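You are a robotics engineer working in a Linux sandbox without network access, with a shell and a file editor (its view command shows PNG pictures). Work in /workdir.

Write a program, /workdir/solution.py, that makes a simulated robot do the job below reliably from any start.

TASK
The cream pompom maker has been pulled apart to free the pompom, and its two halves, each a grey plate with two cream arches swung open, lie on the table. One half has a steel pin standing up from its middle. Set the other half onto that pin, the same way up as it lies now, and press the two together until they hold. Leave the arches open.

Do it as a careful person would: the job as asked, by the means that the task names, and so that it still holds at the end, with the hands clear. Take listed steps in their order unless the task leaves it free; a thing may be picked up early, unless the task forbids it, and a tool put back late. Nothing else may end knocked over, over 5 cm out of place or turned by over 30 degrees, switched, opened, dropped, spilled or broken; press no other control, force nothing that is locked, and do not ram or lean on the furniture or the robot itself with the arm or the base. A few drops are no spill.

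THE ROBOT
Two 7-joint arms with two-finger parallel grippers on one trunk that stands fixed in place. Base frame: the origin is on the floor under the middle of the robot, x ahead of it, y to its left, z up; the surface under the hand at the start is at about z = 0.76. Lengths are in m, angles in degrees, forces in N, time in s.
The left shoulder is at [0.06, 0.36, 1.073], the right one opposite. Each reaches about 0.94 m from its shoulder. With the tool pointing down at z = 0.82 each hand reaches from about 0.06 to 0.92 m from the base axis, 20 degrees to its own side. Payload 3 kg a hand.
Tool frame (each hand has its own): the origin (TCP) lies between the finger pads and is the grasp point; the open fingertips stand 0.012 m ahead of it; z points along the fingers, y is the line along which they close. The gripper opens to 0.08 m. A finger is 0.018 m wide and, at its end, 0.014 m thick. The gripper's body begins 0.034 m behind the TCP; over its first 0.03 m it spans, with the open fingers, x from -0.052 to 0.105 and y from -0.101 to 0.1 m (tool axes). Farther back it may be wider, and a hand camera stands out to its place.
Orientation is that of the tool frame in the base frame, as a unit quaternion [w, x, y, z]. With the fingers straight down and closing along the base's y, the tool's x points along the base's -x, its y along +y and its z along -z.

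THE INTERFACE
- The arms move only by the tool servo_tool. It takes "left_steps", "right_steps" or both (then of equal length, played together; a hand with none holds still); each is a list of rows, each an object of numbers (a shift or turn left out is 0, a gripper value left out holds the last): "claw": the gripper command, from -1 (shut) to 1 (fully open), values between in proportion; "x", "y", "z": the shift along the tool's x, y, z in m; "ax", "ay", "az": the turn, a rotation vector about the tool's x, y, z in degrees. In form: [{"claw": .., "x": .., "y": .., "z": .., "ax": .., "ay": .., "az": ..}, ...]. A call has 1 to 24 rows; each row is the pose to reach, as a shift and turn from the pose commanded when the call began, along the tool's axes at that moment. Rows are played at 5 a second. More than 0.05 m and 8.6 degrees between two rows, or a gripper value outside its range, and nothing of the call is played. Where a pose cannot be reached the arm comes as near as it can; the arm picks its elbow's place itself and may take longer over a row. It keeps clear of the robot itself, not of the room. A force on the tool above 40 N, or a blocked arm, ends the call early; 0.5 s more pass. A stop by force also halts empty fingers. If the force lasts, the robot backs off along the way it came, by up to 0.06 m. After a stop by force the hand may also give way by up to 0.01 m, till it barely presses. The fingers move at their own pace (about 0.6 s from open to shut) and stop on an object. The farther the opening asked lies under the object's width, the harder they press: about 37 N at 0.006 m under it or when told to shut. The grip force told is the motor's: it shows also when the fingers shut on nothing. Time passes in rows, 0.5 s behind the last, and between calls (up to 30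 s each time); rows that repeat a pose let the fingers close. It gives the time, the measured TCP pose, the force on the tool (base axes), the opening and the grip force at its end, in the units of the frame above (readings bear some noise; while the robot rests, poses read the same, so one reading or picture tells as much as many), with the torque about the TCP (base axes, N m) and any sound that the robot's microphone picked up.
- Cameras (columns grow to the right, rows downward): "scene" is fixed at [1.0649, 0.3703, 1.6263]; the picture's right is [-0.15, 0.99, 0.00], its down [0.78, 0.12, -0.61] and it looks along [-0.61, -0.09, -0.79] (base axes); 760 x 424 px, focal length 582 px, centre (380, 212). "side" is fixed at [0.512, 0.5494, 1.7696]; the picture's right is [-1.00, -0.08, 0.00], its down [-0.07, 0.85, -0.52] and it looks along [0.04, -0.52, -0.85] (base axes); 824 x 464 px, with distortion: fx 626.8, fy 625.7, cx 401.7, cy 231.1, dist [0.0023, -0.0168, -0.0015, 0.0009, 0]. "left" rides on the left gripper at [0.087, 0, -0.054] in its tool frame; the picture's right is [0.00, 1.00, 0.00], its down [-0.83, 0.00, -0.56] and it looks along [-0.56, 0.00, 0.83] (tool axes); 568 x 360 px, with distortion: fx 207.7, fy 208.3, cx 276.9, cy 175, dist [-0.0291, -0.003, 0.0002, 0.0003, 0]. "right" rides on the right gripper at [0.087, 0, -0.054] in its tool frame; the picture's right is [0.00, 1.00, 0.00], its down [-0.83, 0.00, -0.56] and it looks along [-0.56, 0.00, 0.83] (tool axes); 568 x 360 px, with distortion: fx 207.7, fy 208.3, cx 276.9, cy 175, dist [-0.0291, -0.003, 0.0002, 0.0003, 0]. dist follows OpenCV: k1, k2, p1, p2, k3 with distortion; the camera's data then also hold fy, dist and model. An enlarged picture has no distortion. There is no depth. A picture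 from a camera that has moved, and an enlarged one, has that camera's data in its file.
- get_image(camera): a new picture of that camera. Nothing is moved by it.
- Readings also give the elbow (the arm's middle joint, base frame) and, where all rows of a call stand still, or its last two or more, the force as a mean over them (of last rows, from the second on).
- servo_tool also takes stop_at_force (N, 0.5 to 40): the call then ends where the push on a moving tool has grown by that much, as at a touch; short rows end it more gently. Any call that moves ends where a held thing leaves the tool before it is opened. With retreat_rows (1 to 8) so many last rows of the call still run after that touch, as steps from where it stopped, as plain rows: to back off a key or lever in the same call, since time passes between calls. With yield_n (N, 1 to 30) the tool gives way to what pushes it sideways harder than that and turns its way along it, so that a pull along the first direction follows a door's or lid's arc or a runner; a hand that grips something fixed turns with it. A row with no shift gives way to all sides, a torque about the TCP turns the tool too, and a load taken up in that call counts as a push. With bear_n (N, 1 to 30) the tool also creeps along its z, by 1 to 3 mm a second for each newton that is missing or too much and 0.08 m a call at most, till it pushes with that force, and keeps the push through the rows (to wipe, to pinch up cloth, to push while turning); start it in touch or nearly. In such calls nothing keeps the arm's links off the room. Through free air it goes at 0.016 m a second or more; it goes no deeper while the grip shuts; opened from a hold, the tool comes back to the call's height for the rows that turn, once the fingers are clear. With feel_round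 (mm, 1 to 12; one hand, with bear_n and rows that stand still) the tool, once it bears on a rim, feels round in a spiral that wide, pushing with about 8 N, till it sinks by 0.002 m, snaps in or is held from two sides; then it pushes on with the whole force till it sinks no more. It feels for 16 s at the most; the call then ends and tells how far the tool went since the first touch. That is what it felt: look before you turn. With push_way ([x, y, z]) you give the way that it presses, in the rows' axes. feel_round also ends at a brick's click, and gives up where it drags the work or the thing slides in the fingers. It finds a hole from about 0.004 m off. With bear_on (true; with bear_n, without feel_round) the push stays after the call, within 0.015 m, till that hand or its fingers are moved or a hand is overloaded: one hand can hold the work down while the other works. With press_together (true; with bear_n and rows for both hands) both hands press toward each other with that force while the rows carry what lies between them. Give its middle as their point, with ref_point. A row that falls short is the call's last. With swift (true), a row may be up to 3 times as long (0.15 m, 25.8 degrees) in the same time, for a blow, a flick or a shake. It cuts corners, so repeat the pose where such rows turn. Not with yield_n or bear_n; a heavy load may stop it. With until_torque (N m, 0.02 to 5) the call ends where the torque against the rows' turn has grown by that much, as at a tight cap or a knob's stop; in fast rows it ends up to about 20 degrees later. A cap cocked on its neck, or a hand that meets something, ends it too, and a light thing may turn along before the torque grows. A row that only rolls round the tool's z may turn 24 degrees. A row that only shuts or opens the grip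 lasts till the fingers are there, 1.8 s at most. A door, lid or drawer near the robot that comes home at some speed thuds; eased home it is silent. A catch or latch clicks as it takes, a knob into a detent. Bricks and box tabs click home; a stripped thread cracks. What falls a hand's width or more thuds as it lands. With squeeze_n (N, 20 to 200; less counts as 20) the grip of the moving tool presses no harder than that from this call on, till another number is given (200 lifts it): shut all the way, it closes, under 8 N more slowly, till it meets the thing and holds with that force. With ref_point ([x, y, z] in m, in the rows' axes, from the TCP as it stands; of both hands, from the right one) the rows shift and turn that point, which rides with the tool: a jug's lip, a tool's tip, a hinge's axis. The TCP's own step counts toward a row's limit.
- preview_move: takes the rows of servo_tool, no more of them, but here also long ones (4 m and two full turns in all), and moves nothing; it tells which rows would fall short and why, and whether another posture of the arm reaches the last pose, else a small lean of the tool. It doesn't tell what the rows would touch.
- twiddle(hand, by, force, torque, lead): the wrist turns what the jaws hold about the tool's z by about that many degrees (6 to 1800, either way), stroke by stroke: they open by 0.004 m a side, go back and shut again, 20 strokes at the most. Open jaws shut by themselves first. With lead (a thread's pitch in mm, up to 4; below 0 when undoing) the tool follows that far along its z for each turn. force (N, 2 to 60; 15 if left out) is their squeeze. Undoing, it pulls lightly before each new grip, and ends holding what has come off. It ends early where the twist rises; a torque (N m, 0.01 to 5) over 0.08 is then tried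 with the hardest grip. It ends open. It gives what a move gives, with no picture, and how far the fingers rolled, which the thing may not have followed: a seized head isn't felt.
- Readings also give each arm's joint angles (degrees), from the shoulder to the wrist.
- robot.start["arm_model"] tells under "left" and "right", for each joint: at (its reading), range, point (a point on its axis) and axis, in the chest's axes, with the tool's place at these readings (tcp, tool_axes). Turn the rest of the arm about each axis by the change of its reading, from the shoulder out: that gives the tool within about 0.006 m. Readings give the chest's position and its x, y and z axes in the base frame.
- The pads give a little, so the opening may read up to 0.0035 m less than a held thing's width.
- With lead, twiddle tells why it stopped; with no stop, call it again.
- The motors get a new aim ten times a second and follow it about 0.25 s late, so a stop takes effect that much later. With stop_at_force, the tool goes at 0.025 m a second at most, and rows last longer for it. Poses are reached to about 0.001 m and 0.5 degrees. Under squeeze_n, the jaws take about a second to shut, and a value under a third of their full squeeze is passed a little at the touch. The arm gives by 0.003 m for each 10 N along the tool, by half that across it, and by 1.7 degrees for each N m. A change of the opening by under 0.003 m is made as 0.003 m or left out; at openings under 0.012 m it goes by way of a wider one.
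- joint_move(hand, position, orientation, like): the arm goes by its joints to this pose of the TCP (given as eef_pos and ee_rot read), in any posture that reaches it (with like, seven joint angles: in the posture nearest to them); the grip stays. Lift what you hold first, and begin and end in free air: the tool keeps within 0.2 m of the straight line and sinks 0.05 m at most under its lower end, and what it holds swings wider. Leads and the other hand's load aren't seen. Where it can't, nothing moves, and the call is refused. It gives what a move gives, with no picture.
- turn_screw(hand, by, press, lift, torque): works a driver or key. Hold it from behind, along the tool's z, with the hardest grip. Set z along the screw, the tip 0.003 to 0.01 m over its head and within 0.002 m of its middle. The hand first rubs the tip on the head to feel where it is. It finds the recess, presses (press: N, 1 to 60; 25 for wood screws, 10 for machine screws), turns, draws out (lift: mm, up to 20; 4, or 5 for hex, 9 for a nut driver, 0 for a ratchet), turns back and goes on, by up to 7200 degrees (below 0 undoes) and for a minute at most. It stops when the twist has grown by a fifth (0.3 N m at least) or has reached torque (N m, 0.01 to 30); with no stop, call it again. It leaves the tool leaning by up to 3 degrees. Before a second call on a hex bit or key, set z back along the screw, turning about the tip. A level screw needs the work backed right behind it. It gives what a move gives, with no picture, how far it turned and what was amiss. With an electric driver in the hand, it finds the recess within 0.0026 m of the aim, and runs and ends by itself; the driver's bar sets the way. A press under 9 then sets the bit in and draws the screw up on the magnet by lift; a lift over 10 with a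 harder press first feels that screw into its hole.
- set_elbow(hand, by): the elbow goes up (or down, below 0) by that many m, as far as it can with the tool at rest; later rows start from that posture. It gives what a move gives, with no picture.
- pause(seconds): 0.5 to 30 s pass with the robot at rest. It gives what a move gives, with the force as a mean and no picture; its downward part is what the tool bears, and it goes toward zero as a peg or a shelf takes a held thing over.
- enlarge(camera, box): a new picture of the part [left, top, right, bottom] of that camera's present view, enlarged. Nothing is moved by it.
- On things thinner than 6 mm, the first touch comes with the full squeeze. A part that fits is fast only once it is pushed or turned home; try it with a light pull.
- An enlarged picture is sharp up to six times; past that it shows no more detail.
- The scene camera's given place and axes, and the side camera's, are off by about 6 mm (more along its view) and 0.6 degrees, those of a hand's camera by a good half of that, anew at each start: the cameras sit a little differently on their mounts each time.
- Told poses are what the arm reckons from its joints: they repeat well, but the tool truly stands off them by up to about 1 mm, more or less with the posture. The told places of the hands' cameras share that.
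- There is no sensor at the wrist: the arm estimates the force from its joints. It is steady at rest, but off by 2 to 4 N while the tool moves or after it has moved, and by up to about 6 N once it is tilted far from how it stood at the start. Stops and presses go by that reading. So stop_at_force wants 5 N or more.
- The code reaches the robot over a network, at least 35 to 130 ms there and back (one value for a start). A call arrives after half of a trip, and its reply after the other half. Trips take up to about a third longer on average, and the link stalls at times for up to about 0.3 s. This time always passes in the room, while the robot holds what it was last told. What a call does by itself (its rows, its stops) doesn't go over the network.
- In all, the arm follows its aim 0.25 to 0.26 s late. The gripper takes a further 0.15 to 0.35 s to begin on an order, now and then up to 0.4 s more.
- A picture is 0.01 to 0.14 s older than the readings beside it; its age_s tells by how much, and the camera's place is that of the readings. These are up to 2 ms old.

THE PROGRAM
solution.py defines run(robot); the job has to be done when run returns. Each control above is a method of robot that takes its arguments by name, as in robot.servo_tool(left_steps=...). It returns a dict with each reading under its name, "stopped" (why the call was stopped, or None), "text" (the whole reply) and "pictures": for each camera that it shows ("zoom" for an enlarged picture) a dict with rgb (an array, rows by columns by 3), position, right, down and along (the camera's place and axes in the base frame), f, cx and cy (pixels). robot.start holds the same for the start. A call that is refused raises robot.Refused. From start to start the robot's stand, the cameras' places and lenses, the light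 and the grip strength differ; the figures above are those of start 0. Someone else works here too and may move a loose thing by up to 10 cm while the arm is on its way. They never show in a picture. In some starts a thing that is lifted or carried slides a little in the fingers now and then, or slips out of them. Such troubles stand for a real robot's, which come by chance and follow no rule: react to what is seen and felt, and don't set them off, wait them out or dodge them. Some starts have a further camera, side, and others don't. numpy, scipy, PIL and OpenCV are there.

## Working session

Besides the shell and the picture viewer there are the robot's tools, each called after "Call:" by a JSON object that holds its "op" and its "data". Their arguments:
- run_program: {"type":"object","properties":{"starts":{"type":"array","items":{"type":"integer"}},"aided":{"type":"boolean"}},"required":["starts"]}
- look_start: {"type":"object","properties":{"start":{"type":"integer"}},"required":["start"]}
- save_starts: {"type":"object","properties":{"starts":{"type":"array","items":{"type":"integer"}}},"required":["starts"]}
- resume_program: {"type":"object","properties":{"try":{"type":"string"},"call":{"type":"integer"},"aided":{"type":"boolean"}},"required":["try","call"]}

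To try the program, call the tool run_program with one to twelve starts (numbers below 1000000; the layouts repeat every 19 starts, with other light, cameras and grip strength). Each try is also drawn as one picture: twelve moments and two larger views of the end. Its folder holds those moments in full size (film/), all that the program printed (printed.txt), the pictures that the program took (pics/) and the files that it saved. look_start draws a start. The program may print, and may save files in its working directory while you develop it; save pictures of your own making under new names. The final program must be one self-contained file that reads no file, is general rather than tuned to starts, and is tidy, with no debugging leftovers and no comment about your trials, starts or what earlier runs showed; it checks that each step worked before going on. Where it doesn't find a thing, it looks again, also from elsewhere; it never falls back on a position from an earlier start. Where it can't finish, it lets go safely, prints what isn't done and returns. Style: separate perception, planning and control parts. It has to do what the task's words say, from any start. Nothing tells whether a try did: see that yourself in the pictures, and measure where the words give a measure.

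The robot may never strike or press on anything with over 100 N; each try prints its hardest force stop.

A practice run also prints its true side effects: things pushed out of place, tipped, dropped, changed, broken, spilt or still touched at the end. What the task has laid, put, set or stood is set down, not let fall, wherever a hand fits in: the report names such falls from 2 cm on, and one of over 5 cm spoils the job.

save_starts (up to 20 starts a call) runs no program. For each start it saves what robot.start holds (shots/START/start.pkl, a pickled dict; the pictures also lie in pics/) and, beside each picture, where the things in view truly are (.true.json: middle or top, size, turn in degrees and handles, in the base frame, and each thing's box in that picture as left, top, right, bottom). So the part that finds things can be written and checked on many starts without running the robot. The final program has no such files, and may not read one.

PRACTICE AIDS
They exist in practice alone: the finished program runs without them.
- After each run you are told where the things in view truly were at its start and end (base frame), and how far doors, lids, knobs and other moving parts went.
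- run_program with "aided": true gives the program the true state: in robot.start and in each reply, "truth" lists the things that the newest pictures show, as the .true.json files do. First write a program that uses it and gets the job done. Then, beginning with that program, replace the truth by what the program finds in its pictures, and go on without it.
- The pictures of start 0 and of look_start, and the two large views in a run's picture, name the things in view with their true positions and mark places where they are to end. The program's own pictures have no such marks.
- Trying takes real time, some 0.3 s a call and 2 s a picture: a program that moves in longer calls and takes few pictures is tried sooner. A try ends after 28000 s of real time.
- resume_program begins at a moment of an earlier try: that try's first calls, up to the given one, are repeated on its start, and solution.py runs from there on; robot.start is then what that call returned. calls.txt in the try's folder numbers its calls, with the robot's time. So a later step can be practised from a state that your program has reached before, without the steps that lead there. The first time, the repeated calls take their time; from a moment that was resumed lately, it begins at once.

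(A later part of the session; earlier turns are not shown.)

Call:
{"op": "run_program", "data": {"starts": [20417,31529,42641,53753,64865,75977,87089,98201,109313,220426,331538,442650], "aided": false}}

```text
start 20417: the program ran to its end; ended at 81 s after 55 calls; force stops 0; side effects: none; picture: runs/024_start20417/film.png
truly, at the start (base frame, m): cream first upper arch middle [0.705, -0.173, 0.765], turned to 172.0 degrees (shut 0.0, open 180.0); pompom maker half middle [0.7, -0.09, 0.768], turned -90.0 degrees; index card middle [0.675, -0.505, 0.761], turned -87.0 degrees; loose yarn middle [0.807, -0.371, 0.773]; cream second lower arch middle [0.739, 0.11, 0.772], turned to 168.0 degrees (shut 0.0, open 180.0); pompom maker half middle [0.7, 0.41, 0.785], turned -78.0 degrees; red first upper arch middle [0.694, 0.405, 0.782], turned to 0.0 degrees (shut 0.0, open 180.0); red first lower arch middle [0.694, 0.405, 0.771], turned to 0.0 degrees (shut 0.0, open 180.0); red second upper arch middle [0.706, 0.415, 0.782], turned to -0.0 degrees (shut 0.0, open 180.0); cream second upper arch middle [0.697, -0.007, 0.765], turned to 168.0 degrees (shut 0.0, open 180.0); rubber stamp middle [0.78, -0.545, 0.798], turned -84.0 degrees; pompom middle [0.809, 0.048, 0.786]; pompom maker middle [0.822, 0.114, 0.768], turned 1.0 degrees; pompom tie middle [0.819, 0.355, 0.764]; pompom middle [0.846, 0.402, 0.78]; yarn winder spindle middle [0.875, -0.535, 0.83], turned to 0.0 degrees (shut 0.0, open 360.0)
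truly, at the end (base frame, m): cream pompom maker pin middle [0.822, 0.116, 0.781], turned to 1.9 degrees (shut 0.0, open 360.0); pompom maker half middle [0.822, 0.116, 0.785], turned 1.0 degrees; pompom middle [0.809, 0.048, 0.786]; pompom maker middle [0.822, 0.116, 0.768], turned -1.0 degrees; cream second upper arch middle [0.739, 0.112, 0.781], turned to 168.0 degrees (shut 0.0, open 180.0); cream first upper arch middle [0.905, 0.123, 0.781], turned to 172.0 degrees (shut 0.0, open 180.0); cream second lower arch middle [0.739, 0.114, 0.772], turned to 168.0 degrees (shut 0.0, open 180.0); cream first lower arch middle [0.905, 0.12, 0.772], turned to 172.0 degrees (shut 0.0, open 180.0); long pompom tie middle [0.859, 0.044, 0.765]; short pompom tie middle [0.855, 0.044, 0.763]; yarn snippet middle [0.858, 0.198, 0.761], turned -98.0 degrees; pompom hanging loop middle [0.825, -0.001, 0.765]; pompom tie middle [0.819, 0.355, 0.764]; cereal bowl middle [1.07, 0.04, 0.794], turned -90.0 degrees; pompom middle [0.846, 0.402, 0.78]; pompom maker half middle [0.7, 0.41, 0.785], turned -78.0 degrees
truly, parts that move: cream first upper arch turns from 0 (shut) to 180 (open) degrees: 172 at the start, 172 to 172 on the way, 172 at the end; cream second lower arch turns from 0 (shut) to 180 (open) degrees: 168 at the start, 168 to 168 on the way, 168 at the end; red first upper arch turns from 0 (shut) to 180 (open) degrees: 0 at the start, 0 to 0 on the way, 0 at the end; red first lower arch turns from 0 (shut) to 180 (open) degrees: 0 at the start, 0 to 0 on the way, 0 at the end; red second upper arch turns from 0 (shut) to 180 (open) degrees: -0 at the start, -0 to -0 on the way, -0 at the end; cream second upper arch turns from 0 (shut) to 180 (open) degrees: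 168 at the start, 168 to 168 on the way, 168 at the end; yarn winder spindle turns from 0 (shut) to 360 (open) degrees: 0 at the start, 0 to 0 on the way, 0 at the end; cream first lower arch turns from 0 (shut) to 180 (open) degrees: 172 at the start, 172 to 172 on the way, 172 at the end
Done: the halves are pressed together and hold.

start 31529: the program ran to its end; ended at 82 s after 56 calls; force stops 0; side effects: none; picture: runs/024_start31529/film.png
truly, at the start (base frame, m): cream first upper arch middle [0.705, -0.173, 0.765], turned to 172.0 degrees (shut 0.0, open 180.0); pompom maker half middle [0.7, 0.41, 0.785], turned -78.0 degrees; red first upper arch middle [0.694, 0.405, 0.782], turned to 0.0 degrees (shut 0.0, open 180.0); pompom maker half middle [0.7, -0.09, 0.768], turned -90.0 degrees; red first lower arch middle [0.694, 0.405, 0.771], turned to 0.0 degrees (shut 0.0, open 180.0); red second upper arch middle [0.706, 0.415, 0.782], turned to -0.0 degrees (shut 0.0, open 180.0); red second lower arch middle [0.706, 0.415, 0.771], turned to -0.0 degrees (shut 0.0, open 180.0); pompom maker middle [0.7, 0.41, 0.768], turned -78.0 degrees; cream second lower arch middle [0.739, 0.11, 0.772], turned to 168.0 degrees (shut 0.0, open 180.0); cream second upper arch middle [0.697, -0.007, 0.765], turned to 168.0 degrees (shut 0.0, open 180.0); pompom tie middle [0.819, 0.355, 0.764]; loose yarn middle [0.807, -0.371, 0.773]; pompom maker middle [0.822, 0.114, 0.768], turned 1.0 degrees; pompom middle [0.809, 0.048, 0.786]; pompom middle [0.846, 0.402, 0.78]; orange first upper arch middle [0.699, 0.554, 0.781], turned to 0.0 degrees (shut 0.0, open 180.0)
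truly, at the end (base frame, m): cream pompom maker pin middle [0.821, 0.115, 0.781], turned to 0.7 degrees (shut 0.0, open 360.0); pompom maker half middle [0.821, 0.115, 0.785], turned 1.0 degrees; pompom middle [0.809, 0.048, 0.786]; pompom maker middle [0.821, 0.115, 0.768], turned 0.0 degrees; cream second upper arch middle [0.738, 0.111, 0.781], turned to 168.0 degrees (shut 0.0, open 180.0); cream first upper arch middle [0.904, 0.121, 0.781], turned to 172.0 degrees (shut 0.0, open 180.0); cream second lower arch middle [0.738, 0.112, 0.772], turned to 168.0 degrees (shut 0.0, open 180.0); cream first lower arch middle [0.904, 0.12, 0.772], turned to 172.0 degrees (shut 0.0, open 180.0); long pompom tie middle [0.859, 0.044, 0.765]; short pompom tie middle [0.855, 0.044, 0.763]; yarn snippet middle [0.858, 0.198, 0.761], turned -98.0 degrees; pompom hanging loop middle [0.825, -0.001, 0.765]; pompom tie middle [0.819, 0.355, 0.764]; cereal bowl middle [1.07, 0.04, 0.794], turned -90.0 degrees; pompom middle [0.846, 0.402, 0.78]; pompom maker half middle [0.7, 0.41, 0.785], turned -78.0 degrees
truly, parts that move: cream first upper arch turns from 0 (shut) to 180 (open) degrees: 172 at the start, 172 to 172 on the way, 172 at the end; red first upper arch turns from 0 (shut) to 180 (open) degrees: 0 at the start, 0 to 0 on the way, 0 at the end; red first lower arch turns from 0 (shut) to 180 (open) degrees: 0 at the start, 0 to 0 on the way, 0 at the end; red second upper arch turns from 0 (shut) to 180 (open) degrees: -0 at the start, -0 to -0 on the way, -0 at the end; red second lower arch turns from 0 (shut) to 180 (open) degrees: -0 at the start, -0 to -0 on the way, -0 at the end; cream second lower arch turns from 0 (shut) to 180 (open) degrees: 168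 at the start, 168 to 168 on the way, 168 at the end; cream second upper arch turns from 0 (shut) to 180 (open) degrees: 168 at the start, 168 to 168 on the way, 168 at the end; orange first upper arch turns from 0 (shut) to 180 (open) degrees: 0 at the start, 0 to 0 on the way, 0 at the end
Done: the halves are pressed together and hold.

start 42641: the program ran to its end; ended at 77 s after 53 calls; force stops 0; side effects: none; picture: runs/024_start42641/film.png
truly, at the start (base frame, m): pompom maker half middle [0.7, 0.41, 0.785], turned -78.0 degrees; red first upper arch middle [0.694, 0.405, 0.782], turned to 0.0 degrees (shut 0.0, open 180.0); red first lower arch middle [0.694, 0.405, 0.771], turned to 0.0 degrees (shut 0.0, open 180.0); cream second lower arch middle [0.739, 0.11, 0.772], turned to 168.0 degrees (shut 0.0, open 180.0); red second upper arch middle [0.706, 0.415, 0.782], turned to -0.0 degrees (shut 0.0, open 180.0); red second lower arch middle [0.706, 0.415, 0.771], turned to -0.0 degrees (shut 0.0, open 180.0); pompom maker middle [0.7, 0.41, 0.768], turned -78.0 degrees; pompom tie middle [0.819, 0.355, 0.764]; cream first upper arch middle [0.705, -0.173, 0.765], turned to 172.0 degrees (shut 0.0, open 180.0); pompom maker middle [0.822, 0.114, 0.768], turned 1.0 degrees; pompom maker half middle [0.7, -0.09, 0.768], turned -90.0 degrees; pompom middle [0.846, 0.402, 0.78]; pompom middle [0.809, 0.048, 0.786]; cream second upper arch middle [0.697, -0.007, 0.765], turned to 168.0 degrees (shut 0.0, open 180.0); cream first lower arch middle [0.905, 0.121, 0.772], turned to 172.0 degrees (shut 0.0, open 180.0); short pompom tie middle [0.855, 0.044, 0.763]
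truly, at the end (base frame, m): pompom maker half middle [0.822, 0.115, 0.785], turned 1.0 degrees; pompom middle [0.809, 0.048, 0.786]; pompom maker middle [0.822, 0.115, 0.768], turned -1.0 degrees; cream first upper arch middle [0.905, 0.121, 0.781], turned to 172.0 degrees (shut 0.0, open 180.0); cream second upper arch middle [0.739, 0.111, 0.781], turned to 168.0 degrees (shut 0.0, open 180.0); cream first lower arch middle [0.905, 0.119, 0.772], turned to 172.0 degrees (shut 0.0, open 180.0); cream second lower arch middle [0.739, 0.113, 0.772], turned to 168.0 degrees (shut 0.0, open 180.0); long pompom tie middle [0.859, 0.044, 0.765]; short pompom tie middle [0.855, 0.044, 0.763]; yarn snippet middle [0.858, 0.198, 0.761], turned -98.0 degrees; pompom hanging loop middle [0.825, -0.001, 0.765]; pompom tie middle [0.819, 0.355, 0.764]; yarn snippet middle [0.77, 0.35, 0.761], turned 4.0 degrees; cereal bowl middle [1.07, 0.04, 0.794], turned -90.0 degrees; pompom middle [0.846, 0.402, 0.78]; pompom middle [0.959, 0.411, 0.792]
truly, parts that move: red first upper arch turns from 0 (shut) to 180 (open) degrees: 0 at the start, 0 to 0 on the way, 0 at the end; red first lower arch turns from 0 (shut) to 180 (open) degrees: 0 at the start, 0 to 0 on the way, 0 at the end; cream second lower arch turns from 0 (shut) to 180 (open) degrees: 168 at the start, 168 to 168 on the way, 168 at the end; red second upper arch turns from 0 (shut) to 180 (open) degrees: -0 at the start, -0 to -0 on the way, -0 at the end; red second lower arch turns from 0 (shut) to 180 (open) degrees: -0 at the start, -0 to -0 on the way, -0 at the end; cream first upper arch turns from 0 (shut) to 180 (open) degrees: 172 at the start, 172 to 172 on the way, 172 at the end; cream second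 upper arch turns from 0 (shut) to 180 (open) degrees: 168 at the start, 168 to 168 on the way, 168 at the end; cream first lower arch turns from 0 (shut) to 180 (open) degrees: 172 at the start, 172 to 172 on the way, 172 at the end
Done: the halves are pressed together and hold.

start 53753: the program ran to its end; ended at 89 s after 65 calls; force stops 0; side effects: none; picture: runs/024_start53753/film.png
truly, at the start (base frame, m): cream first upper arch middle [0.705, -0.173, 0.765], turned to 172.0 degrees (shut 0.0, open 180.0); pompom maker half middle [0.7, -0.09, 0.768], turned -90.0 degrees; loose yarn middle [0.807, -0.371, 0.773]; cream second lower arch middle [0.739, 0.11, 0.772], turned to 168.0 degrees (shut 0.0, open 180.0); pompom maker half middle [0.7, 0.41, 0.785], turned -78.0 degrees; red first upper arch middle [0.694, 0.405, 0.782], turned to 0.0 degrees (shut 0.0, open 180.0); red first lower arch middle [0.694, 0.405, 0.771], turned to 0.0 degrees (shut 0.0, open 180.0); red second upper arch middle [0.706, 0.415, 0.782], turned to -0.0 degrees (shut 0.0, open 180.0); index card middle [0.675, -0.505, 0.761], turned -87.0 degrees; red second lower arch middle [0.706, 0.415, 0.771], turned to -0.0 degrees (shut 0.0, open 180.0); pompom maker middle [0.7, 0.41, 0.768], turned -78.0 degrees; cream second upper arch middle [0.697, -0.007, 0.765], turned to 168.0 degrees (shut 0.0, open 180.0); rubber stamp middle [0.78, -0.545, 0.798], turned -84.0 degrees; pompom maker middle [0.822, 0.114, 0.768], turned 1.0 degrees; pompom tie middle [0.819, 0.355, 0.764]; pompom middle [0.809, 0.048, 0.786]
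truly, at the end (base frame, m): pompom maker half middle [0.821, 0.115, 0.785], turned 1.0 degrees; pompom middle [0.809, 0.048, 0.786]; pompom maker middle [0.821, 0.115, 0.768], turned 1.0 degrees; cream first upper arch middle [0.904, 0.121, 0.781], turned to 172.0 degrees (shut 0.0, open 180.0); cream second upper arch middle [0.738, 0.111, 0.781], turned to 168.0 degrees (shut 0.0, open 180.0); cream first lower arch middle [0.904, 0.121, 0.772], turned to 172.0 degrees (shut 0.0, open 180.0); cream second lower arch middle [0.738, 0.111, 0.772], turned to 168.0 degrees (shut 0.0, open 180.0); long pompom tie middle [0.859, 0.044, 0.765]; short pompom tie middle [0.855, 0.044, 0.763]; yarn snippet middle [0.858, 0.198, 0.761], turned -98.0 degrees; pompom hanging loop middle [0.825, -0.001, 0.765]; pompom tie middle [0.819, 0.355, 0.764]; cereal bowl middle [1.07, 0.04, 0.794], turned -90.0 degrees; pompom middle [0.846, 0.402, 0.78]; pompom maker half middle [0.7, 0.41, 0.785], turned -78.0 degrees; red first upper arch middle [0.694, 0.405, 0.782], turned to 0.0 degrees (shut 0.0, open 180.0)
truly, parts that move: cream first upper arch turns from 0 (shut) to 180 (open) degrees: 172 at the start, 172 to 172 on the way, 172 at the end; cream second lower arch turns from 0 (shut) to 180 (open) degrees: 168 at the start, 168 to 168 on the way, 168 at the end; red first upper arch turns from 0 (shut) to 180 (open) degrees: 0 at the start, 0 to 0 on the way, 0 at the end; red first lower arch turns from 0 (shut) to 180 (open) degrees: 0 at the start, 0 to 0 on the way, 0 at the end; red second upper arch turns from 0 (shut) to 180 (open) degrees: -0 at the start, -0 to -0 on the way, -0 at the end; red second lower arch turns from 0 (shut) to 180 (open) degrees: -0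 at the start, -0 to -0 on the way, -0 at the end; cream second upper arch turns from 0 (shut) to 180 (open) degrees: 168 at the start, 168 to 168 on the way, 168 at the end; cream first lower arch turns from 0 (shut) to 180 (open) degrees: 172 at the start, 172 to 172 on the way, 172 at the end
Done: the halves are pressed together and hold.

start 64865: the program ran to its end; ended at 87 s after 57 calls; force stops 0; side effects: none; picture: runs/024_start64865/film.png
truly, at the start (base frame, m): cream first upper arch middle [0.705, -0.173, 0.765], turned to 172.0 degrees (shut 0.0, open 180.0); pompom maker half middle [0.7, -0.09, 0.768], turned -90.0 degrees; pompom maker half middle [0.7, 0.41, 0.785], turned -78.0 degrees; red first upper arch middle [0.694, 0.405, 0.782], turned to 0.0 degrees (shut 0.0, open 180.0); red first lower arch middle [0.694, 0.405, 0.771], turned to 0.0 degrees (shut 0.0, open 180.0); red second upper arch middle [0.706, 0.415, 0.782], turned to -0.0 degrees (shut 0.0, open 180.0); cream second upper arch middle [0.697, -0.007, 0.765], turned to 168.0 degrees (shut 0.0, open 180.0); pompom maker middle [0.7, 0.41, 0.768], turned -78.0 degrees; loose yarn middle [0.807, -0.371, 0.773]; cream second lower arch middle [0.739, 0.11, 0.772], turned to 168.0 degrees (shut 0.0, open 180.0); pompom hanging loop middle [0.825, -0.001, 0.765]; pompom middle [0.809, 0.048, 0.786]; pompom tie middle [0.819, 0.355, 0.764]; orange first upper arch middle [0.699, 0.554, 0.781], turned to 0.0 degrees (shut 0.0, open 180.0); pompom maker half middle [0.715, 0.555, 0.785], turned -98.0 degrees; orange first lower arch middle [0.699, 0.554, 0.772], turned to 0.0 degrees (shut 0.0, open 180.0)
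truly, at the end (base frame, m): pompom maker half middle [0.822, 0.114, 0.785], turned 1.0 degrees; pompom middle [0.809, 0.048, 0.786]; pompom maker middle [0.822, 0.114, 0.768], turned 1.0 degrees; cream second upper arch middle [0.739, 0.11, 0.781], turned to 168.0 degrees (shut 0.0, open 180.0); cream first upper arch middle [0.905, 0.121, 0.781], turned to 172.0 degrees (shut 0.0, open 180.0); cream second lower arch middle [0.739, 0.11, 0.772], turned to 168.0 degrees (shut 0.0, open 180.0); cream first lower arch middle [0.905, 0.121, 0.772], turned to 172.0 degrees (shut 0.0, open 180.0); long pompom tie middle [0.859, 0.044, 0.765]; short pompom tie middle [0.855, 0.044, 0.763]; yarn snippet middle [0.858, 0.198, 0.761], turned -98.0 degrees; pompom hanging loop middle [0.825, -0.001, 0.765]; pompom tie middle [0.819, 0.355, 0.764]; yarn snippet middle [0.77, 0.35, 0.761], turned 4.0 degrees; cereal bowl middle [1.07, 0.04, 0.794], turned -90.0 degrees; pompom middle [0.846, 0.402, 0.78]; pompom middle [0.959, 0.411, 0.792]
truly, parts that move: cream first upper arch turns from 0 (shut) to 180 (open) degrees: 172 at the start, 172 to 172 on the way, 172 at the end; red first upper arch turns from 0 (shut) to 180 (open) degrees: 0 at the start, 0 to 0 on the way, 0 at the end; red first lower arch turns from 0 (shut) to 180 (open) degrees: 0 at the start, 0 to 0 on the way, 0 at the end; red second upper arch turns from 0 (shut) to 180 (open) degrees: -0 at the start, -0 to -0 on the way, -0 at the end; cream second upper arch turns from 0 (shut) to 180 (open) degrees: 168 at the start, 168 to 168 on the way, 168 at the end; cream second lower arch turns from 0 (shut) to 180 (open) degrees: 168 at the start, 168 to 168 on the way, 168 at the end; orange first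 upper arch turns from 0 (shut) to 180 (open) degrees: 0 at the start, 0 to 0 on the way, 0 at the end; orange first lower arch turns from 0 (shut) to 180 (open) degrees: 0 at the start, 0 to 0 on the way, 0 at the end
Done: the halves are pressed together and hold.

start 75977: the program ran to its end; ended at 84 s after 58 calls; force stops 0; side effects: none; picture: runs/024_start75977/film.png
truly, at the start (base frame, m): pompom maker half middle [0.65, 0.41, 0.785], turned -78.0 degrees; cream first upper arch middle [0.655, -0.173, 0.765], turned to 172.0 degrees (shut 0.0, open 180.0); cream second lower arch middle [0.689, 0.11, 0.772], turned to 168.0 degrees (shut 0.0, open 180.0); red first upper arch middle [0.644, 0.405, 0.782], turned to 0.0 degrees (shut 0.0, open 180.0); red second upper arch middle [0.656, 0.415, 0.782], turned to -0.0 degrees (shut 0.0, open 180.0); red first lower arch middle [0.644, 0.405, 0.771], turned to 0.0 degrees (shut 0.0, open 180.0); red second lower arch middle [0.656, 0.415, 0.771], turned to -0.0 degrees (shut 0.0, open 180.0); pompom tie middle [0.768, 0.355, 0.764]; pompom maker middle [0.65, 0.41, 0.768], turned -78.0 degrees; pompom maker half middle [0.65, -0.09, 0.768], turned -90.0 degrees; pompom maker middle [0.772, 0.114, 0.768], turned 1.0 degrees; pompom middle [0.796, 0.402, 0.78]; pompom middle [0.759, 0.048, 0.786]; loose yarn middle [0.757, -0.371, 0.773]; cream first lower arch middle [0.855, 0.121, 0.772], turned to 172.0 degrees (shut 0.0, open 180.0); index card middle [0.625, -0.505, 0.761], turned -87.0 degrees
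truly, at the end (base frame, m): pompom maker half middle [0.772, 0.114, 0.785], turned 0.0 degrees; pompom middle [0.759, 0.048, 0.786]; pompom maker middle [0.772, 0.114, 0.768], turned 1.0 degrees; cream second upper arch middle [0.689, 0.111, 0.781], turned to 168.0 degrees (shut 0.0, open 180.0); cream first upper arch middle [0.855, 0.121, 0.781], turned to 172.0 degrees (shut 0.0, open 180.0); cream second lower arch middle [0.689, 0.11, 0.772], turned to 168.0 degrees (shut 0.0, open 180.0); cream first lower arch middle [0.855, 0.122, 0.772], turned to 172.0 degrees (shut 0.0, open 180.0); long pompom tie middle [0.809, 0.044, 0.765]; short pompom tie middle [0.805, 0.044, 0.763]; yarn snippet middle [0.808, 0.198, 0.761], turned -98.0 degrees; pompom hanging loop middle [0.775, -0.001, 0.765]; pompom tie middle [0.768, 0.355, 0.764]; yarn snippet middle [0.72, 0.35, 0.761], turned 4.0 degrees; cereal bowl middle [1.02, 0.04, 0.794], turned -90.0 degrees; pompom middle [0.796, 0.402, 0.78]; index card middle [0.625, -0.505, 0.761], turned -87.0 degrees
truly, parts that move: cream first upper arch turns from 0 (shut) to 180 (open) degrees: 172 at the start, 172 to 172 on the way, 172 at the end; cream second lower arch turns from 0 (shut) to 180 (open) degrees: 168 at the start, 168 to 168 on the way, 168 at the end; red first upper arch turns from 0 (shut) to 180 (open) degrees: 0 at the start, 0 to 0 on the way, 0 at the end; red second upper arch turns from 0 (shut) to 180 (open) degrees: -0 at the start, -0 to -0 on the way, -0 at the end; red first lower arch turns from 0 (shut) to 180 (open) degrees: 0 at the start, 0 to 0 on the way, 0 at the end; red second lower arch turns from 0 (shut) to 180 (open) degrees: -0 at the start, -0 to -0 on the way, -0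 at the end; cream first lower arch turns from 0 (shut) to 180 (open) degrees: 172 at the start, 172 to 172 on the way, 172 at the end; cream second upper arch turns from 0 (shut) to 180 (open) degrees: 168 at the start, 168 to 168 on the way, 168 at the end
Done: the halves are pressed together and hold.

start 87089: the program ran to its end; ended at 86 s after 55 calls; force stops 0; side effects: none; picture: runs/024_start87089/film.png
truly, at the start (base frame, m): cream second lower arch middle [0.639, 0.16, 0.772], turned to 168.0 degrees (shut 0.0, open 180.0); loose yarn middle [0.707, -0.321, 0.773]; pompom maker half middle [0.6, 0.46, 0.785], turned -78.0 degrees; cream first upper arch middle [0.605, -0.123, 0.765], turned to 172.0 degrees (shut 0.0, open 180.0); red first upper arch middle [0.594, 0.455, 0.782], turned to 0.0 degrees (shut 0.0, open 180.0); red first lower arch middle [0.594, 0.455, 0.771], turned to 0.0 degrees (shut 0.0, open 180.0); red second upper arch middle [0.606, 0.465, 0.782], turned to -0.0 degrees (shut 0.0, open 180.0); pompom middle [0.709, 0.098, 0.786]; pompom maker middle [0.722, 0.164, 0.768], turned 1.0 degrees; cream second upper arch middle [0.597, 0.043, 0.765], turned to 168.0 degrees (shut 0.0, open 180.0); red second lower arch middle [0.606, 0.465, 0.771], turned to -0.0 degrees (shut 0.0, open 180.0); pompom maker middle [0.6, 0.46, 0.768], turned -78.0 degrees; pompom maker half middle [0.6, -0.04, 0.768], turned -90.0 degrees; pompom tie middle [0.719, 0.405, 0.764]; yarn winder spindle middle [0.775, -0.485, 0.83], turned to 0.0 degrees (shut 0.0, open 360.0); box lid middle [0.915, -0.375, 0.831], turned -86.0 degrees
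truly, at the end (base frame, m): pompom maker half middle [0.722, 0.164, 0.785], turned 1.0 degrees; pompom middle [0.709, 0.098, 0.786]; pompom maker middle [0.722, 0.164, 0.768], turned 1.0 degrees; cream first upper arch middle [0.805, 0.171, 0.781], turned to 172.0 degrees (shut 0.0, open 180.0); cream second upper arch middle [0.639, 0.161, 0.781], turned to 168.0 degrees (shut 0.0, open 180.0); cream first lower arch middle [0.805, 0.171, 0.772], turned to 172.0 degrees (shut 0.0, open 180.0); cream second lower arch middle [0.639, 0.16, 0.772], turned to 168.0 degrees (shut 0.0, open 180.0); long pompom tie middle [0.759, 0.094, 0.765]; short pompom tie middle [0.755, 0.094, 0.763]; yarn snippet middle [0.758, 0.248, 0.761], turned -98.0 degrees; pompom hanging loop middle [0.725, 0.049, 0.765]; pompom tie middle [0.719, 0.405, 0.764]; cereal bowl middle [0.97, 0.09, 0.794], turned -90.0 degrees; index card middle [0.575, -0.455, 0.761], turned -87.0 degrees; pompom middle [0.746, 0.452, 0.78]; ink pad middle [0.615, -0.6, 0.768], turned -90.0 degrees
truly, parts that move: cream second lower arch turns from 0 (shut) to 180 (open) degrees: 168 at the start, 168 to 168 on the way, 168 at the end; cream first upper arch turns from 0 (shut) to 180 (open) degrees: 172 at the start, 172 to 172 on the way, 172 at the end; red first upper arch turns from 0 (shut) to 180 (open) degrees: 0 at the start, 0 to 0 on the way, 0 at the end; red first lower arch turns from 0 (shut) to 180 (open) degrees: 0 at the start, 0 to 0 on the way, 0 at the end; red second upper arch turns from 0 (shut) to 180 (open) degrees: -0 at the start, -0 to -0 on the way, -0 at the end; cream second upper arch turns from 0 (shut) to 180 (open) degrees: 168 at the start, 168 to 168 on the way, 168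 at the end; red second lower arch turns from 0 (shut) to 180 (open) degrees: -0 at the start, -0 to -0 on the way, -0 at the end; yarn winder spindle turns from 0 (shut) to 360 (open) degrees: 0 at the start, 0 to 0 on the way, 0 at the end
Done: the halves are pressed together and hold.

start 98201: the program ran to its end; ended at 88 s after 54 calls; force stops 0; side effects: none; picture: runs/024_start98201/film.png
truly, at the start (base frame, m): pompom maker half middle [0.6, 0.46, 0.785], turned -78.0 degrees; red first upper arch middle [0.594, 0.455, 0.782], turned to 0.0 degrees (shut 0.0, open 180.0); red second upper arch middle [0.606, 0.465, 0.782], turned to -0.0 degrees (shut 0.0, open 180.0); red first lower arch middle [0.594, 0.455, 0.771], turned to 0.0 degrees (shut 0.0, open 180.0); red second lower arch middle [0.606, 0.465, 0.771], turned to -0.0 degrees (shut 0.0, open 180.0); pompom maker middle [0.6, 0.46, 0.768], turned -78.0 degrees; pompom tie middle [0.719, 0.405, 0.764]; cream second lower arch middle [0.639, 0.16, 0.772], turned to 168.0 degrees (shut 0.0, open 180.0); pompom middle [0.746, 0.452, 0.78]; pompom maker middle [0.722, 0.164, 0.768], turned 1.0 degrees; cream first upper arch middle [0.605, -0.123, 0.765], turned to 172.0 degrees (shut 0.0, open 180.0); pompom maker half middle [0.615, 0.605, 0.785], turned -98.0 degrees; orange first upper arch middle [0.599, 0.604, 0.781], turned to 0.0 degrees (shut 0.0, open 180.0); pompom middle [0.709, 0.098, 0.786]; pompom maker half middle [0.6, -0.04, 0.768], turned -90.0 degrees; orange first lower arch middle [0.599, 0.604, 0.772], turned to 0.0 degrees (shut 0.0, open 180.0)
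truly, at the end (base frame, m): pompom maker half middle [0.722, 0.163, 0.785], turned -4.0 degrees; pompom middle [0.709, 0.098, 0.786]; pompom maker middle [0.722, 0.163, 0.768], turned 2.0 degrees; cream first upper arch middle [0.805, 0.162, 0.781], turned to 171.9 degrees (shut 0.0, open 180.0); cream second upper arch middle [0.639, 0.167, 0.781], turned to 167.9 degrees (shut 0.0, open 180.0); cream first lower arch middle [0.805, 0.171, 0.772], turned to 172.0 degrees (shut 0.0, open 180.0); cream second lower arch middle [0.639, 0.158, 0.772], turned to 168.0 degrees (shut 0.0, open 180.0); long pompom tie middle [0.759, 0.094, 0.765]; short pompom tie middle [0.755, 0.094, 0.763]; yarn snippet middle [0.758, 0.248, 0.761], turned -98.0 degrees; pompom hanging loop middle [0.725, 0.049, 0.765]; pompom tie middle [0.719, 0.405, 0.764]; cereal bowl middle [0.97, 0.09, 0.794], turned -90.0 degrees; index card middle [0.575, -0.455, 0.761], turned -87.0 degrees; pompom middle [0.746, 0.452, 0.78]; ink pad middle [0.615, -0.6, 0.768], turned -90.0 degrees
truly, parts that move: red first upper arch turns from 0 (shut) to 180 (open) degrees: 0 at the start, 0 to 0 on the way, 0 at the end; red second upper arch turns from 0 (shut) to 180 (open) degrees: -0 at the start, -0 to -0 on the way, -0 at the end; red first lower arch turns from 0 (shut) to 180 (open) degrees: 0 at the start, 0 to 0 on the way, 0 at the end; red second lower arch turns from 0 (shut) to 180 (open) degrees: -0 at the start, -0 to -0 on the way, -0 at the end; cream second lower arch turns from 0 (shut) to 180 (open) degrees: 168 at the start, 168 to 168 on the way, 168 at the end; cream first upper arch turns from 0 (shut) to 180 (open) degrees: 172 at the start, 171.8 to 172 on the way, 171.9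 at the end; orange first upper arch turns from 0 (shut) to 180 (open) degrees: 0 at the start, 0 to 0 on the way, 0 at the end; orange first lower arch turns from 0 (shut) to 180 (open) degrees: 0 at the start, 0 to 0 on the way, 0 at the end
Done: the halves are pressed together and hold.

start 109313: the program ran to its end; ended at 90 s after 54 calls; force stops 0; side effects: none; picture: runs/024_start109313/film.png
truly, at the start (base frame, m): pompom maker half middle [0.6, 0.46, 0.785], turned -78.0 degrees; red first upper arch middle [0.594, 0.455, 0.782], turned to 0.0 degrees (shut 0.0, open 180.0); red second upper arch middle [0.606, 0.465, 0.782], turned to -0.0 degrees (shut 0.0, open 180.0); red first lower arch middle [0.594, 0.455, 0.771], turned to 0.0 degrees (shut 0.0, open 180.0); cream first upper arch middle [0.605, -0.123, 0.765], turned to 172.0 degrees (shut 0.0, open 180.0); red second lower arch middle [0.606, 0.465, 0.771], turned to -0.0 degrees (shut 0.0, open 180.0); pompom maker middle [0.6, 0.46, 0.768], turned -78.0 degrees; yarn snippet middle [0.67, 0.4, 0.761], turned 4.0 degrees; pompom maker half middle [0.6, -0.04, 0.768], turned -90.0 degrees; pompom tie middle [0.718, 0.405, 0.764]; pompom middle [0.746, 0.452, 0.78]; yarn snippet middle [0.7, 0.51, 0.761], turned -90.0 degrees; cream second lower arch middle [0.639, 0.16, 0.772], turned to 168.0 degrees (shut 0.0, open 180.0); loose yarn middle [0.707, -0.321, 0.773]; cream second upper arch middle [0.597, 0.043, 0.765], turned to 168.0 degrees (shut 0.0, open 180.0); pompom maker half middle [0.615, 0.605, 0.785], turned -98.0 degrees
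truly, at the end (base frame, m): pompom maker half middle [0.723, 0.165, 0.785], turned 1.0 degrees; pompom middle [0.709, 0.098, 0.786]; pompom maker middle [0.723, 0.165, 0.768], turned 1.0 degrees; cream first upper arch middle [0.806, 0.171, 0.781], turned to 172.0 degrees (shut 0.0, open 180.0); cream second upper arch middle [0.64, 0.161, 0.781], turned to 168.1 degrees (shut 0.0, open 180.0); cream first lower arch middle [0.806, 0.172, 0.772], turned to 172.0 degrees (shut 0.0, open 180.0); cream second lower arch middle [0.64, 0.161, 0.772], turned to 168.0 degrees (shut 0.0, open 180.0); long pompom tie middle [0.759, 0.094, 0.765]; short pompom tie middle [0.755, 0.094, 0.763]; yarn snippet middle [0.758, 0.248, 0.761], turned -98.0 degrees; pompom hanging loop middle [0.725, 0.049, 0.765]; pompom tie middle [0.718, 0.405, 0.764]; yarn snippet middle [0.67, 0.4, 0.761], turned 4.0 degrees; cereal bowl middle [0.97, 0.09, 0.794], turned -90.0 degrees; index card middle [0.575, -0.455, 0.761], turned -87.0 degrees; pompom middle [0.746, 0.452, 0.78]
truly, parts that move: red first upper arch turns from 0 (shut) to 180 (open) degrees: 0 at the start, 0 to 0 on the way, 0 at the end; red second upper arch turns from 0 (shut) to 180 (open) degrees: -0 at the start, -0 to -0 on the way, -0 at the end; red first lower arch turns from 0 (shut) to 180 (open) degrees: 0 at the start, 0 to 0 on the way, 0 at the end; cream first upper arch turns from 0 (shut) to 180 (open) degrees: 172 at the start, 172 to 172 on the way, 172 at the end; red second lower arch turns from 0 (shut) to 180 (open) degrees: -0 at the start, -0 to -0 on the way, -0 at the end; cream second lower arch turns from 0 (shut) to 180 (open) degrees: 168 at the start, 168 to 168 on the way, 168 at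 the end; cream second upper arch turns from 0 (shut) to 180 (open) degrees: 168 at the start, 168 to 168.1 on the way, 168.1 at the end; orange first upper arch turns from 0 (shut) to 180 (open) degrees: 0 at the start, 0 to 0 on the way, 0 at the end
Done: the halves are pressed together and hold.

start 220426: the program ran to its end; ended at 86 s after 56 calls; force stops 0; side effects: none; picture: runs/024_start220426/film.png
truly, at the start (base frame, m): cream first upper arch middle [0.655, -0.173, 0.765], turned to 172.0 degrees (shut 0.0, open 180.0); pompom maker half middle [0.65, -0.09, 0.768], turned -90.0 degrees; cream second upper arch middle [0.647, -0.007, 0.765], turned to 168.0 degrees (shut 0.0, open 180.0); loose yarn middle [0.757, -0.371, 0.773]; pompom hanging loop middle [0.775, -0.001, 0.765]; pompom middle [0.759, 0.048, 0.786]; pompom maker half middle [0.65, 0.41, 0.785], turned -78.0 degrees; red first upper arch middle [0.644, 0.405, 0.782], turned to 0.0 degrees (shut 0.0, open 180.0); cream second lower arch middle [0.689, 0.11, 0.772], turned to 168.0 degrees (shut 0.0, open 180.0); red first lower arch middle [0.644, 0.405, 0.771], turned to 0.0 degrees (shut 0.0, open 180.0); red second upper arch middle [0.656, 0.415, 0.782], turned to -0.0 degrees (shut 0.0, open 180.0); short pompom tie middle [0.805, 0.044, 0.763]; red second lower arch middle [0.656, 0.415, 0.771], turned to -0.0 degrees (shut 0.0, open 180.0); long pompom tie middle [0.809, 0.044, 0.765]; pompom maker middle [0.65, 0.41, 0.768], turned -78.0 degrees; index card middle [0.625, -0.505, 0.761], turned -87.0 degrees
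truly, at the end (base frame, m): pompom maker half middle [0.772, 0.115, 0.785], turned -5.0 degrees; pompom middle [0.759, 0.048, 0.786]; pompom maker middle [0.772, 0.115, 0.768], turned 0.0 degrees; cream second upper arch middle [0.689, 0.121, 0.781], turned to 168.1 degrees (shut 0.0, open 180.0); cream first upper arch middle [0.855, 0.113, 0.781], turned to 171.9 degrees (shut 0.0, open 180.0); cream second lower arch middle [0.688, 0.113, 0.772], turned to 168.0 degrees (shut 0.0, open 180.0); cream first lower arch middle [0.855, 0.12, 0.772], turned to 172.0 degrees (shut 0.0, open 180.0); long pompom tie middle [0.809, 0.044, 0.765]; short pompom tie middle [0.805, 0.044, 0.763]; yarn snippet middle [0.808, 0.198, 0.761], turned -98.0 degrees; pompom hanging loop middle [0.775, -0.001, 0.765]; pompom tie middle [0.769, 0.355, 0.764]; cereal bowl middle [1.02, 0.04, 0.794], turned -90.0 degrees; pompom middle [0.796, 0.402, 0.78]; index card middle [0.625, -0.505, 0.761], turned -87.0 degrees; pompom maker half middle [0.65, 0.41, 0.785], turned -78.0 degrees
truly, parts that move: cream first upper arch turns from 0 (shut) to 180 (open) degrees: 172 at the start, 171.8 to 172 on the way, 171.9 at the end; cream second upper arch turns from 0 (shut) to 180 (open) degrees: 168 at the start, 167.8 to 168.1 on the way, 168.1 at the end; red first upper arch turns from 0 (shut) to 180 (open) degrees: 0 at the start, 0 to 0 on the way, 0 at the end; cream second lower arch turns from 0 (shut) to 180 (open) degrees: 168 at the start, 168 to 168 on the way, 168 at the end; red first lower arch turns from 0 (shut) to 180 (open) degrees: 0 at the start, 0 to 0 on the way, 0 at the end; red second upper arch turns from 0 (shut) to 180 (open) degrees: -0 at the start,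 -0 to -0 on the way, -0 at the end; red second lower arch turns from 0 (shut) to 180 (open) degrees: -0 at the start, -0 to -0 on the way, -0 at the end; cream first lower arch turns from 0 (shut) to 180 (open) degrees: 172 at the start, 172 to 172 on the way, 172 at the end
Done: the halves are pressed together and hold.

start 331538: the program ran to its end; ended at 81 s after 54 calls; force stops 0; side effects: none; picture: runs/024_start331538/film.png
truly, at the start (base frame, m): cream first upper arch middle [0.655, -0.173, 0.765], turned to 172.0 degrees (shut 0.0, open 180.0); pompom maker half middle [0.65, -0.09, 0.768], turned -90.0 degrees; loose yarn middle [0.757, -0.371, 0.773]; red first upper arch middle [0.644, 0.405, 0.782], turned to 0.0 degrees (shut 0.0, open 180.0); cream second lower arch middle [0.689, 0.11, 0.772], turned to 168.0 degrees (shut 0.0, open 180.0); cream second upper arch middle [0.647, -0.007, 0.765], turned to 168.0 degrees (shut 0.0, open 180.0); pompom maker half middle [0.65, 0.41, 0.785], turned -78.0 degrees; red first lower arch middle [0.644, 0.405, 0.771], turned to 0.0 degrees (shut 0.0, open 180.0); red second upper arch middle [0.656, 0.415, 0.782], turned to -0.0 degrees (shut 0.0, open 180.0); pompom maker middle [0.65, 0.41, 0.768], turned -78.0 degrees; red second lower arch middle [0.656, 0.415, 0.771], turned to -0.0 degrees (shut 0.0, open 180.0); yarn snippet middle [0.72, 0.35, 0.761], turned 4.0 degrees; pompom hanging loop middle [0.775, -0.001, 0.765]; pompom middle [0.759, 0.048, 0.786]; index card middle [0.625, -0.505, 0.761], turned -87.0 degrees; pompom maker middle [0.772, 0.114, 0.768], turned 1.0 degrees
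truly, at the end (base frame, m): pompom maker half middle [0.772, 0.114, 0.785], turned 1.0 degrees; pompom middle [0.759, 0.048, 0.786]; pompom maker middle [0.772, 0.114, 0.768], turned 1.0 degrees; cream second upper arch middle [0.689, 0.111, 0.781], turned to 168.0 degrees (shut 0.0, open 180.0); cream first upper arch middle [0.855, 0.121, 0.781], turned to 172.0 degrees (shut 0.0, open 180.0); cream second lower arch middle [0.689, 0.111, 0.772], turned to 168.0 degrees (shut 0.0, open 180.0); cream first lower arch middle [0.855, 0.12, 0.772], turned to 172.0 degrees (shut 0.0, open 180.0); long pompom tie middle [0.809, 0.044, 0.765]; short pompom tie middle [0.805, 0.044, 0.763]; yarn snippet middle [0.808, 0.198, 0.761], turned -98.0 degrees; pompom hanging loop middle [0.775, -0.001, 0.765]; pompom tie middle [0.769, 0.355, 0.764]; yarn snippet middle [0.72, 0.35, 0.761], turned 4.0 degrees; cereal bowl middle [1.02, 0.04, 0.794], turned -90.0 degrees; pompom middle [0.796, 0.402, 0.78]; index card middle [0.625, -0.505, 0.761], turned -87.0 degrees
truly, parts that move: cream first upper arch turns from 0 (shut) to 180 (open) degrees: 172 at the start, 172 to 172 on the way, 172 at the end; red first upper arch turns from 0 (shut) to 180 (open) degrees: 0 at the start, 0 to 0 on the way, 0 at the end; cream second lower arch turns from 0 (shut) to 180 (open) degrees: 168 at the start, 168 to 168 on the way, 168 at the end; cream second upper arch turns from 0 (shut) to 180 (open) degrees: 168 at the start, 168 to 168 on the way, 168 at the end; red first lower arch turns from 0 (shut) to 180 (open) degrees: 0 at the start, 0 to 0 on the way, 0 at the end; red second upper arch turns from 0 (shut) to 180 (open) degrees: -0 at the start, -0 to -0 on the way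, -0 at the end; red second lower arch turns from 0 (shut) to 180 (open) degrees: -0 at the start, -0 to -0 on the way, -0 at the end; cream first lower arch turns from 0 (shut) to 180 (open) degrees: 172 at the start, 172 to 172 on the way, 172 at the end
Done: the halves are pressed together and hold.

start 442650: the program ran to its end; ended at 86 s after 55 calls; force stops 0; side effects: none; picture: runs/024_start442650/film.png
truly, at the start (base frame, m): cream first upper arch middle [0.655, -0.173, 0.765], turned to 172.0 degrees (shut 0.0, open 180.0); pompom maker half middle [0.65, -0.09, 0.768], turned -90.0 degrees; cream second lower arch middle [0.689, 0.11, 0.772], turned to 168.0 degrees (shut 0.0, open 180.0); pompom maker half middle [0.65, 0.41, 0.785], turned -78.0 degrees; yarn snippet middle [0.72, 0.35, 0.761], turned 4.0 degrees; red first upper arch middle [0.644, 0.405, 0.782], turned to 0.0 degrees (shut 0.0, open 180.0); red first lower arch middle [0.644, 0.405, 0.771], turned to 0.0 degrees (shut 0.0, open 180.0); red second upper arch middle [0.656, 0.415, 0.782], turned to -0.0 degrees (shut 0.0, open 180.0); pompom maker middle [0.772, 0.114, 0.768], turned 1.0 degrees; cream second upper arch middle [0.647, -0.007, 0.765], turned to 168.0 degrees (shut 0.0, open 180.0); red second lower arch middle [0.656, 0.415, 0.771], turned to -0.0 degrees (shut 0.0, open 180.0); pompom maker middle [0.65, 0.41, 0.768], turned -78.0 degrees; pompom tie middle [0.768, 0.355, 0.764]; pompom middle [0.759, 0.048, 0.786]; pompom middle [0.796, 0.402, 0.78]; cream first lower arch middle [0.855, 0.121, 0.772], turned to 172.0 degrees (shut 0.0, open 180.0)
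truly, at the end (base frame, m): pompom maker half middle [0.772, 0.114, 0.785], turned 1.0 degrees; pompom middle [0.759, 0.048, 0.786]; pompom maker middle [0.772, 0.114, 0.768], turned 0.0 degrees; cream first upper arch middle [0.855, 0.121, 0.781], turned to 172.0 degrees (shut 0.0, open 180.0); cream second upper arch middle [0.689, 0.111, 0.781], turned to 168.0 degrees (shut 0.0, open 180.0); cream first lower arch middle [0.855, 0.12, 0.772], turned to 172.0 degrees (shut 0.0, open 180.0); cream second lower arch middle [0.689, 0.112, 0.772], turned to 168.0 degrees (shut 0.0, open 180.0); long pompom tie middle [0.809, 0.044, 0.765]; short pompom tie middle [0.805, 0.044, 0.763]; yarn snippet middle [0.808, 0.198, 0.761], turned -98.0 degrees; pompom hanging loop middle [0.775, -0.001, 0.765]; pompom tie middle [0.768, 0.355, 0.764]; yarn snippet middle [0.72, 0.35, 0.761], turned 4.0 degrees; cereal bowl middle [1.02, 0.04, 0.794], turned -90.0 degrees; pompom middle [0.796, 0.402, 0.78]; index card middle [0.625, -0.505, 0.761], turned -87.0 degrees
truly, parts that move: cream first upper arch turns from 0 (shut) to 180 (open) degrees: 172 at the start, 172 to 172 on the way, 172 at the end; cream second lower arch turns from 0 (shut) to 180 (open) degrees: 168 at the start, 168 to 168 on the way, 168 at the end; red first upper arch turns from 0 (shut) to 180 (open) degrees: 0 at the start, 0 to 0 on the way, 0 at the end; red first lower arch turns from 0 (shut) to 180 (open) degrees: 0 at the start, 0 to 0 on the way, 0 at the end; red second upper arch turns from 0 (shut) to 180 (open) degrees: -0 at the start, -0 to -0 on the way, -0 at the end; cream second upper arch turns from 0 (shut) to 180 (open) degrees: 168 at the start, 168 to 168 on the way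, 168 at the end; red second lower arch turns from 0 (shut) to 180 (open) degrees: -0 at the start, -0 to -0 on the way, -0 at the end; cream first lower arch turns from 0 (shut) to 180 (open) degrees: 172 at the start, 172 to 172 on the way, 172 at the end
Done: the halves are pressed together and hold.
```

View /workdir/runs/024_start53753/film.png

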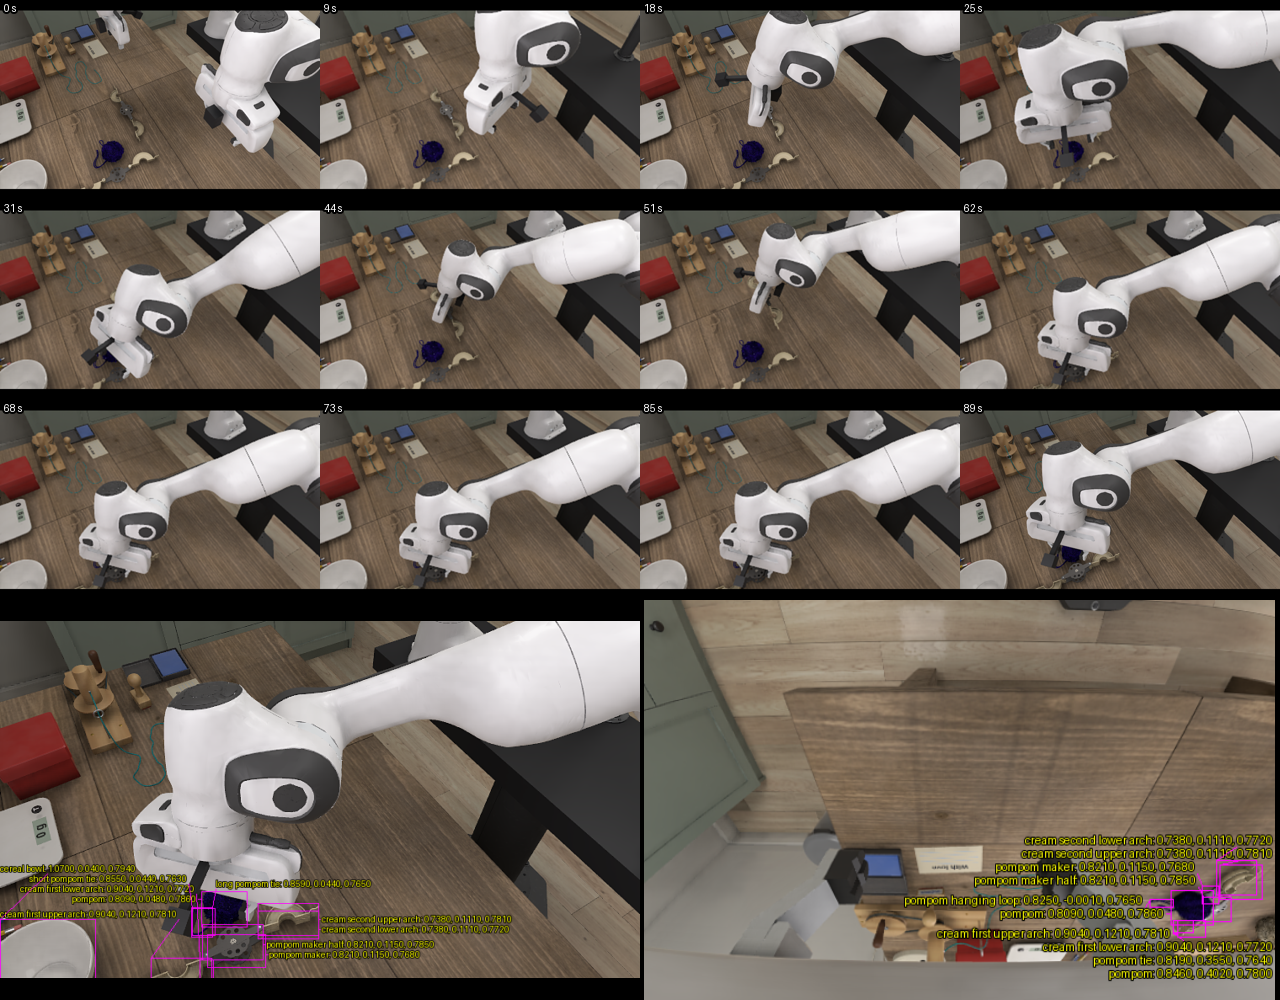

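```bash
cd /workdir && for d in runs/023_* runs/024_*; do echo "$d: $(tr '\n' '|' < $d/printed.txt)  snaps: $(grep -c -i snap $d/calls.txt)"; done; echo; cat runs/024_start53753/calls.txt | cut -c1-170; md5sum solution.py
```

```text
runs/023_start1001: Done: the halves are pressed together and hold.|  snaps: 0
runs/023_start10990: Done: the halves are pressed together and hold.|  snaps: 0
runs/023_start12113: Done: the halves are pressed together and hold.|  snaps: 0
runs/023_start13236: Done: the halves are pressed together and hold.|  snaps: 0
runs/023_start2047: Done: the halves are pressed together and hold.|  snaps: 0
runs/023_start3163: Done: the halves are pressed together and hold.|  snaps: 0
runs/023_start4280: Done: the halves are pressed together and hold.|  snaps: 0
runs/023_start5399: Done: the halves are pressed together and hold.|  snaps: 0
runs/023_start6512: Done: the halves are pressed together and hold.|  snaps: 0
runs/023_start7634: Done: the halves are pressed together and hold.|  snaps: 0
runs/023_start8755: Done: the halves are pressed together and hold.|  snaps: 0
runs/023_start9871: Done: the halves are pressed together and hold.|  snaps: 0
runs/024_start109313: Done: the halves are pressed together and hold.|  snaps: 0
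runs/024_start20417: Done: the halves are pressed together and hold.|  snaps: 0
runs/024_start220426: Done: the halves are pressed together and hold.|  snaps: 0
runs/024_start31529: Done: the halves are pressed together and hold.|  snaps: 0
runs/024_start331538: Done: the halves are pressed together and hold.|  snaps: 0
runs/024_start42641: Done: the halves are pressed together and hold.|  snaps: 0
runs/024_start442650: Done: the halves are pressed together and hold.|  snaps: 0
runs/024_start53753: Done: the halves are pressed together and hold.|  snaps: 0
runs/024_start64865: Done: the halves are pressed together and hold.|  snaps: 0
runs/024_start75977: Done: the halves are pressed together and hold.|  snaps: 0
runs/024_start87089: Done: the halves are pressed together and hold.|  snaps: 0
runs/024_start98201: Done: the halves are pressed together and hold.|  snaps: 0

1 1.8 s servo_tool
2 4.9 s servo_tool
3 8.9 s servo_tool
4 12.9 s servo_tool
5 16.9 s servo_tool
6 18.0 s servo_tool
7 18.1 s get_image
8 18.2 s get_image
9 18.6 s enlarge
10 18.9 s enlarge
11 22.3 s servo_tool
12 25.4 s servo_tool
13 27.0 s servo_tool
14 27.1 s enlarge
15 30.9 s servo_tool
16 30.9 s enlarge
17 34.5 s servo_tool
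18 34.6 s enlarge
19 34.9 s enlarge
20 35.1 s get_image
21 37.8 s servo_tool
22 37.9 s enlarge
23 38.1 s get_image
24 39.7 s servo_tool
25 41.5 s servo_tool
26 41.5 s enlarge
27 44.5 s servo_tool
28 44.7 s enlarge
29 46.6 s servo_tool
30 48.8 s servo_tool
31 51.0 s servo_tool
32 56.0 s servo_tool
33 56.1 s enlarge
34 58.2 s servo_tool
35 58.2 s enlarge
36 59.4 s servo_tool
37 59.5 s enlarge
38 60.6 s servo_tool
39 60.7 s enlarge
40 61.8 s servo_tool
41 61.9 s enlarge
42 63.0 s servo_tool
43 63.1 s enlarge
44 64.5 s servo_tool
45 64.5 s enlarge
46 65.9 s servo_tool
47 66.0 s enlarge
48 67.5 s servo_tool
49 68.9 s servo_tool
50 70.3 s servo_tool
51 71.6 s servo_tool
52 73.0 s servo_tool
53 74.4 s servo_tool
54 75.8 s servo_tool
55 77.1 s servo_tool
56 78.5 s servo_tool
57 80.1 s servo_tool
58 80.2 s enlarge
59 81.5 s servo_tool
60 81.6 s enlarge
61 83.0 s servo_tool
62 84.8 s servo_tool
63 87.0 s servo_tool
64 87.1 s enlarge
65 88.8 s servo_tool
2cec4b03dbe8b2873003b8beb4c4f587  solution.py
```

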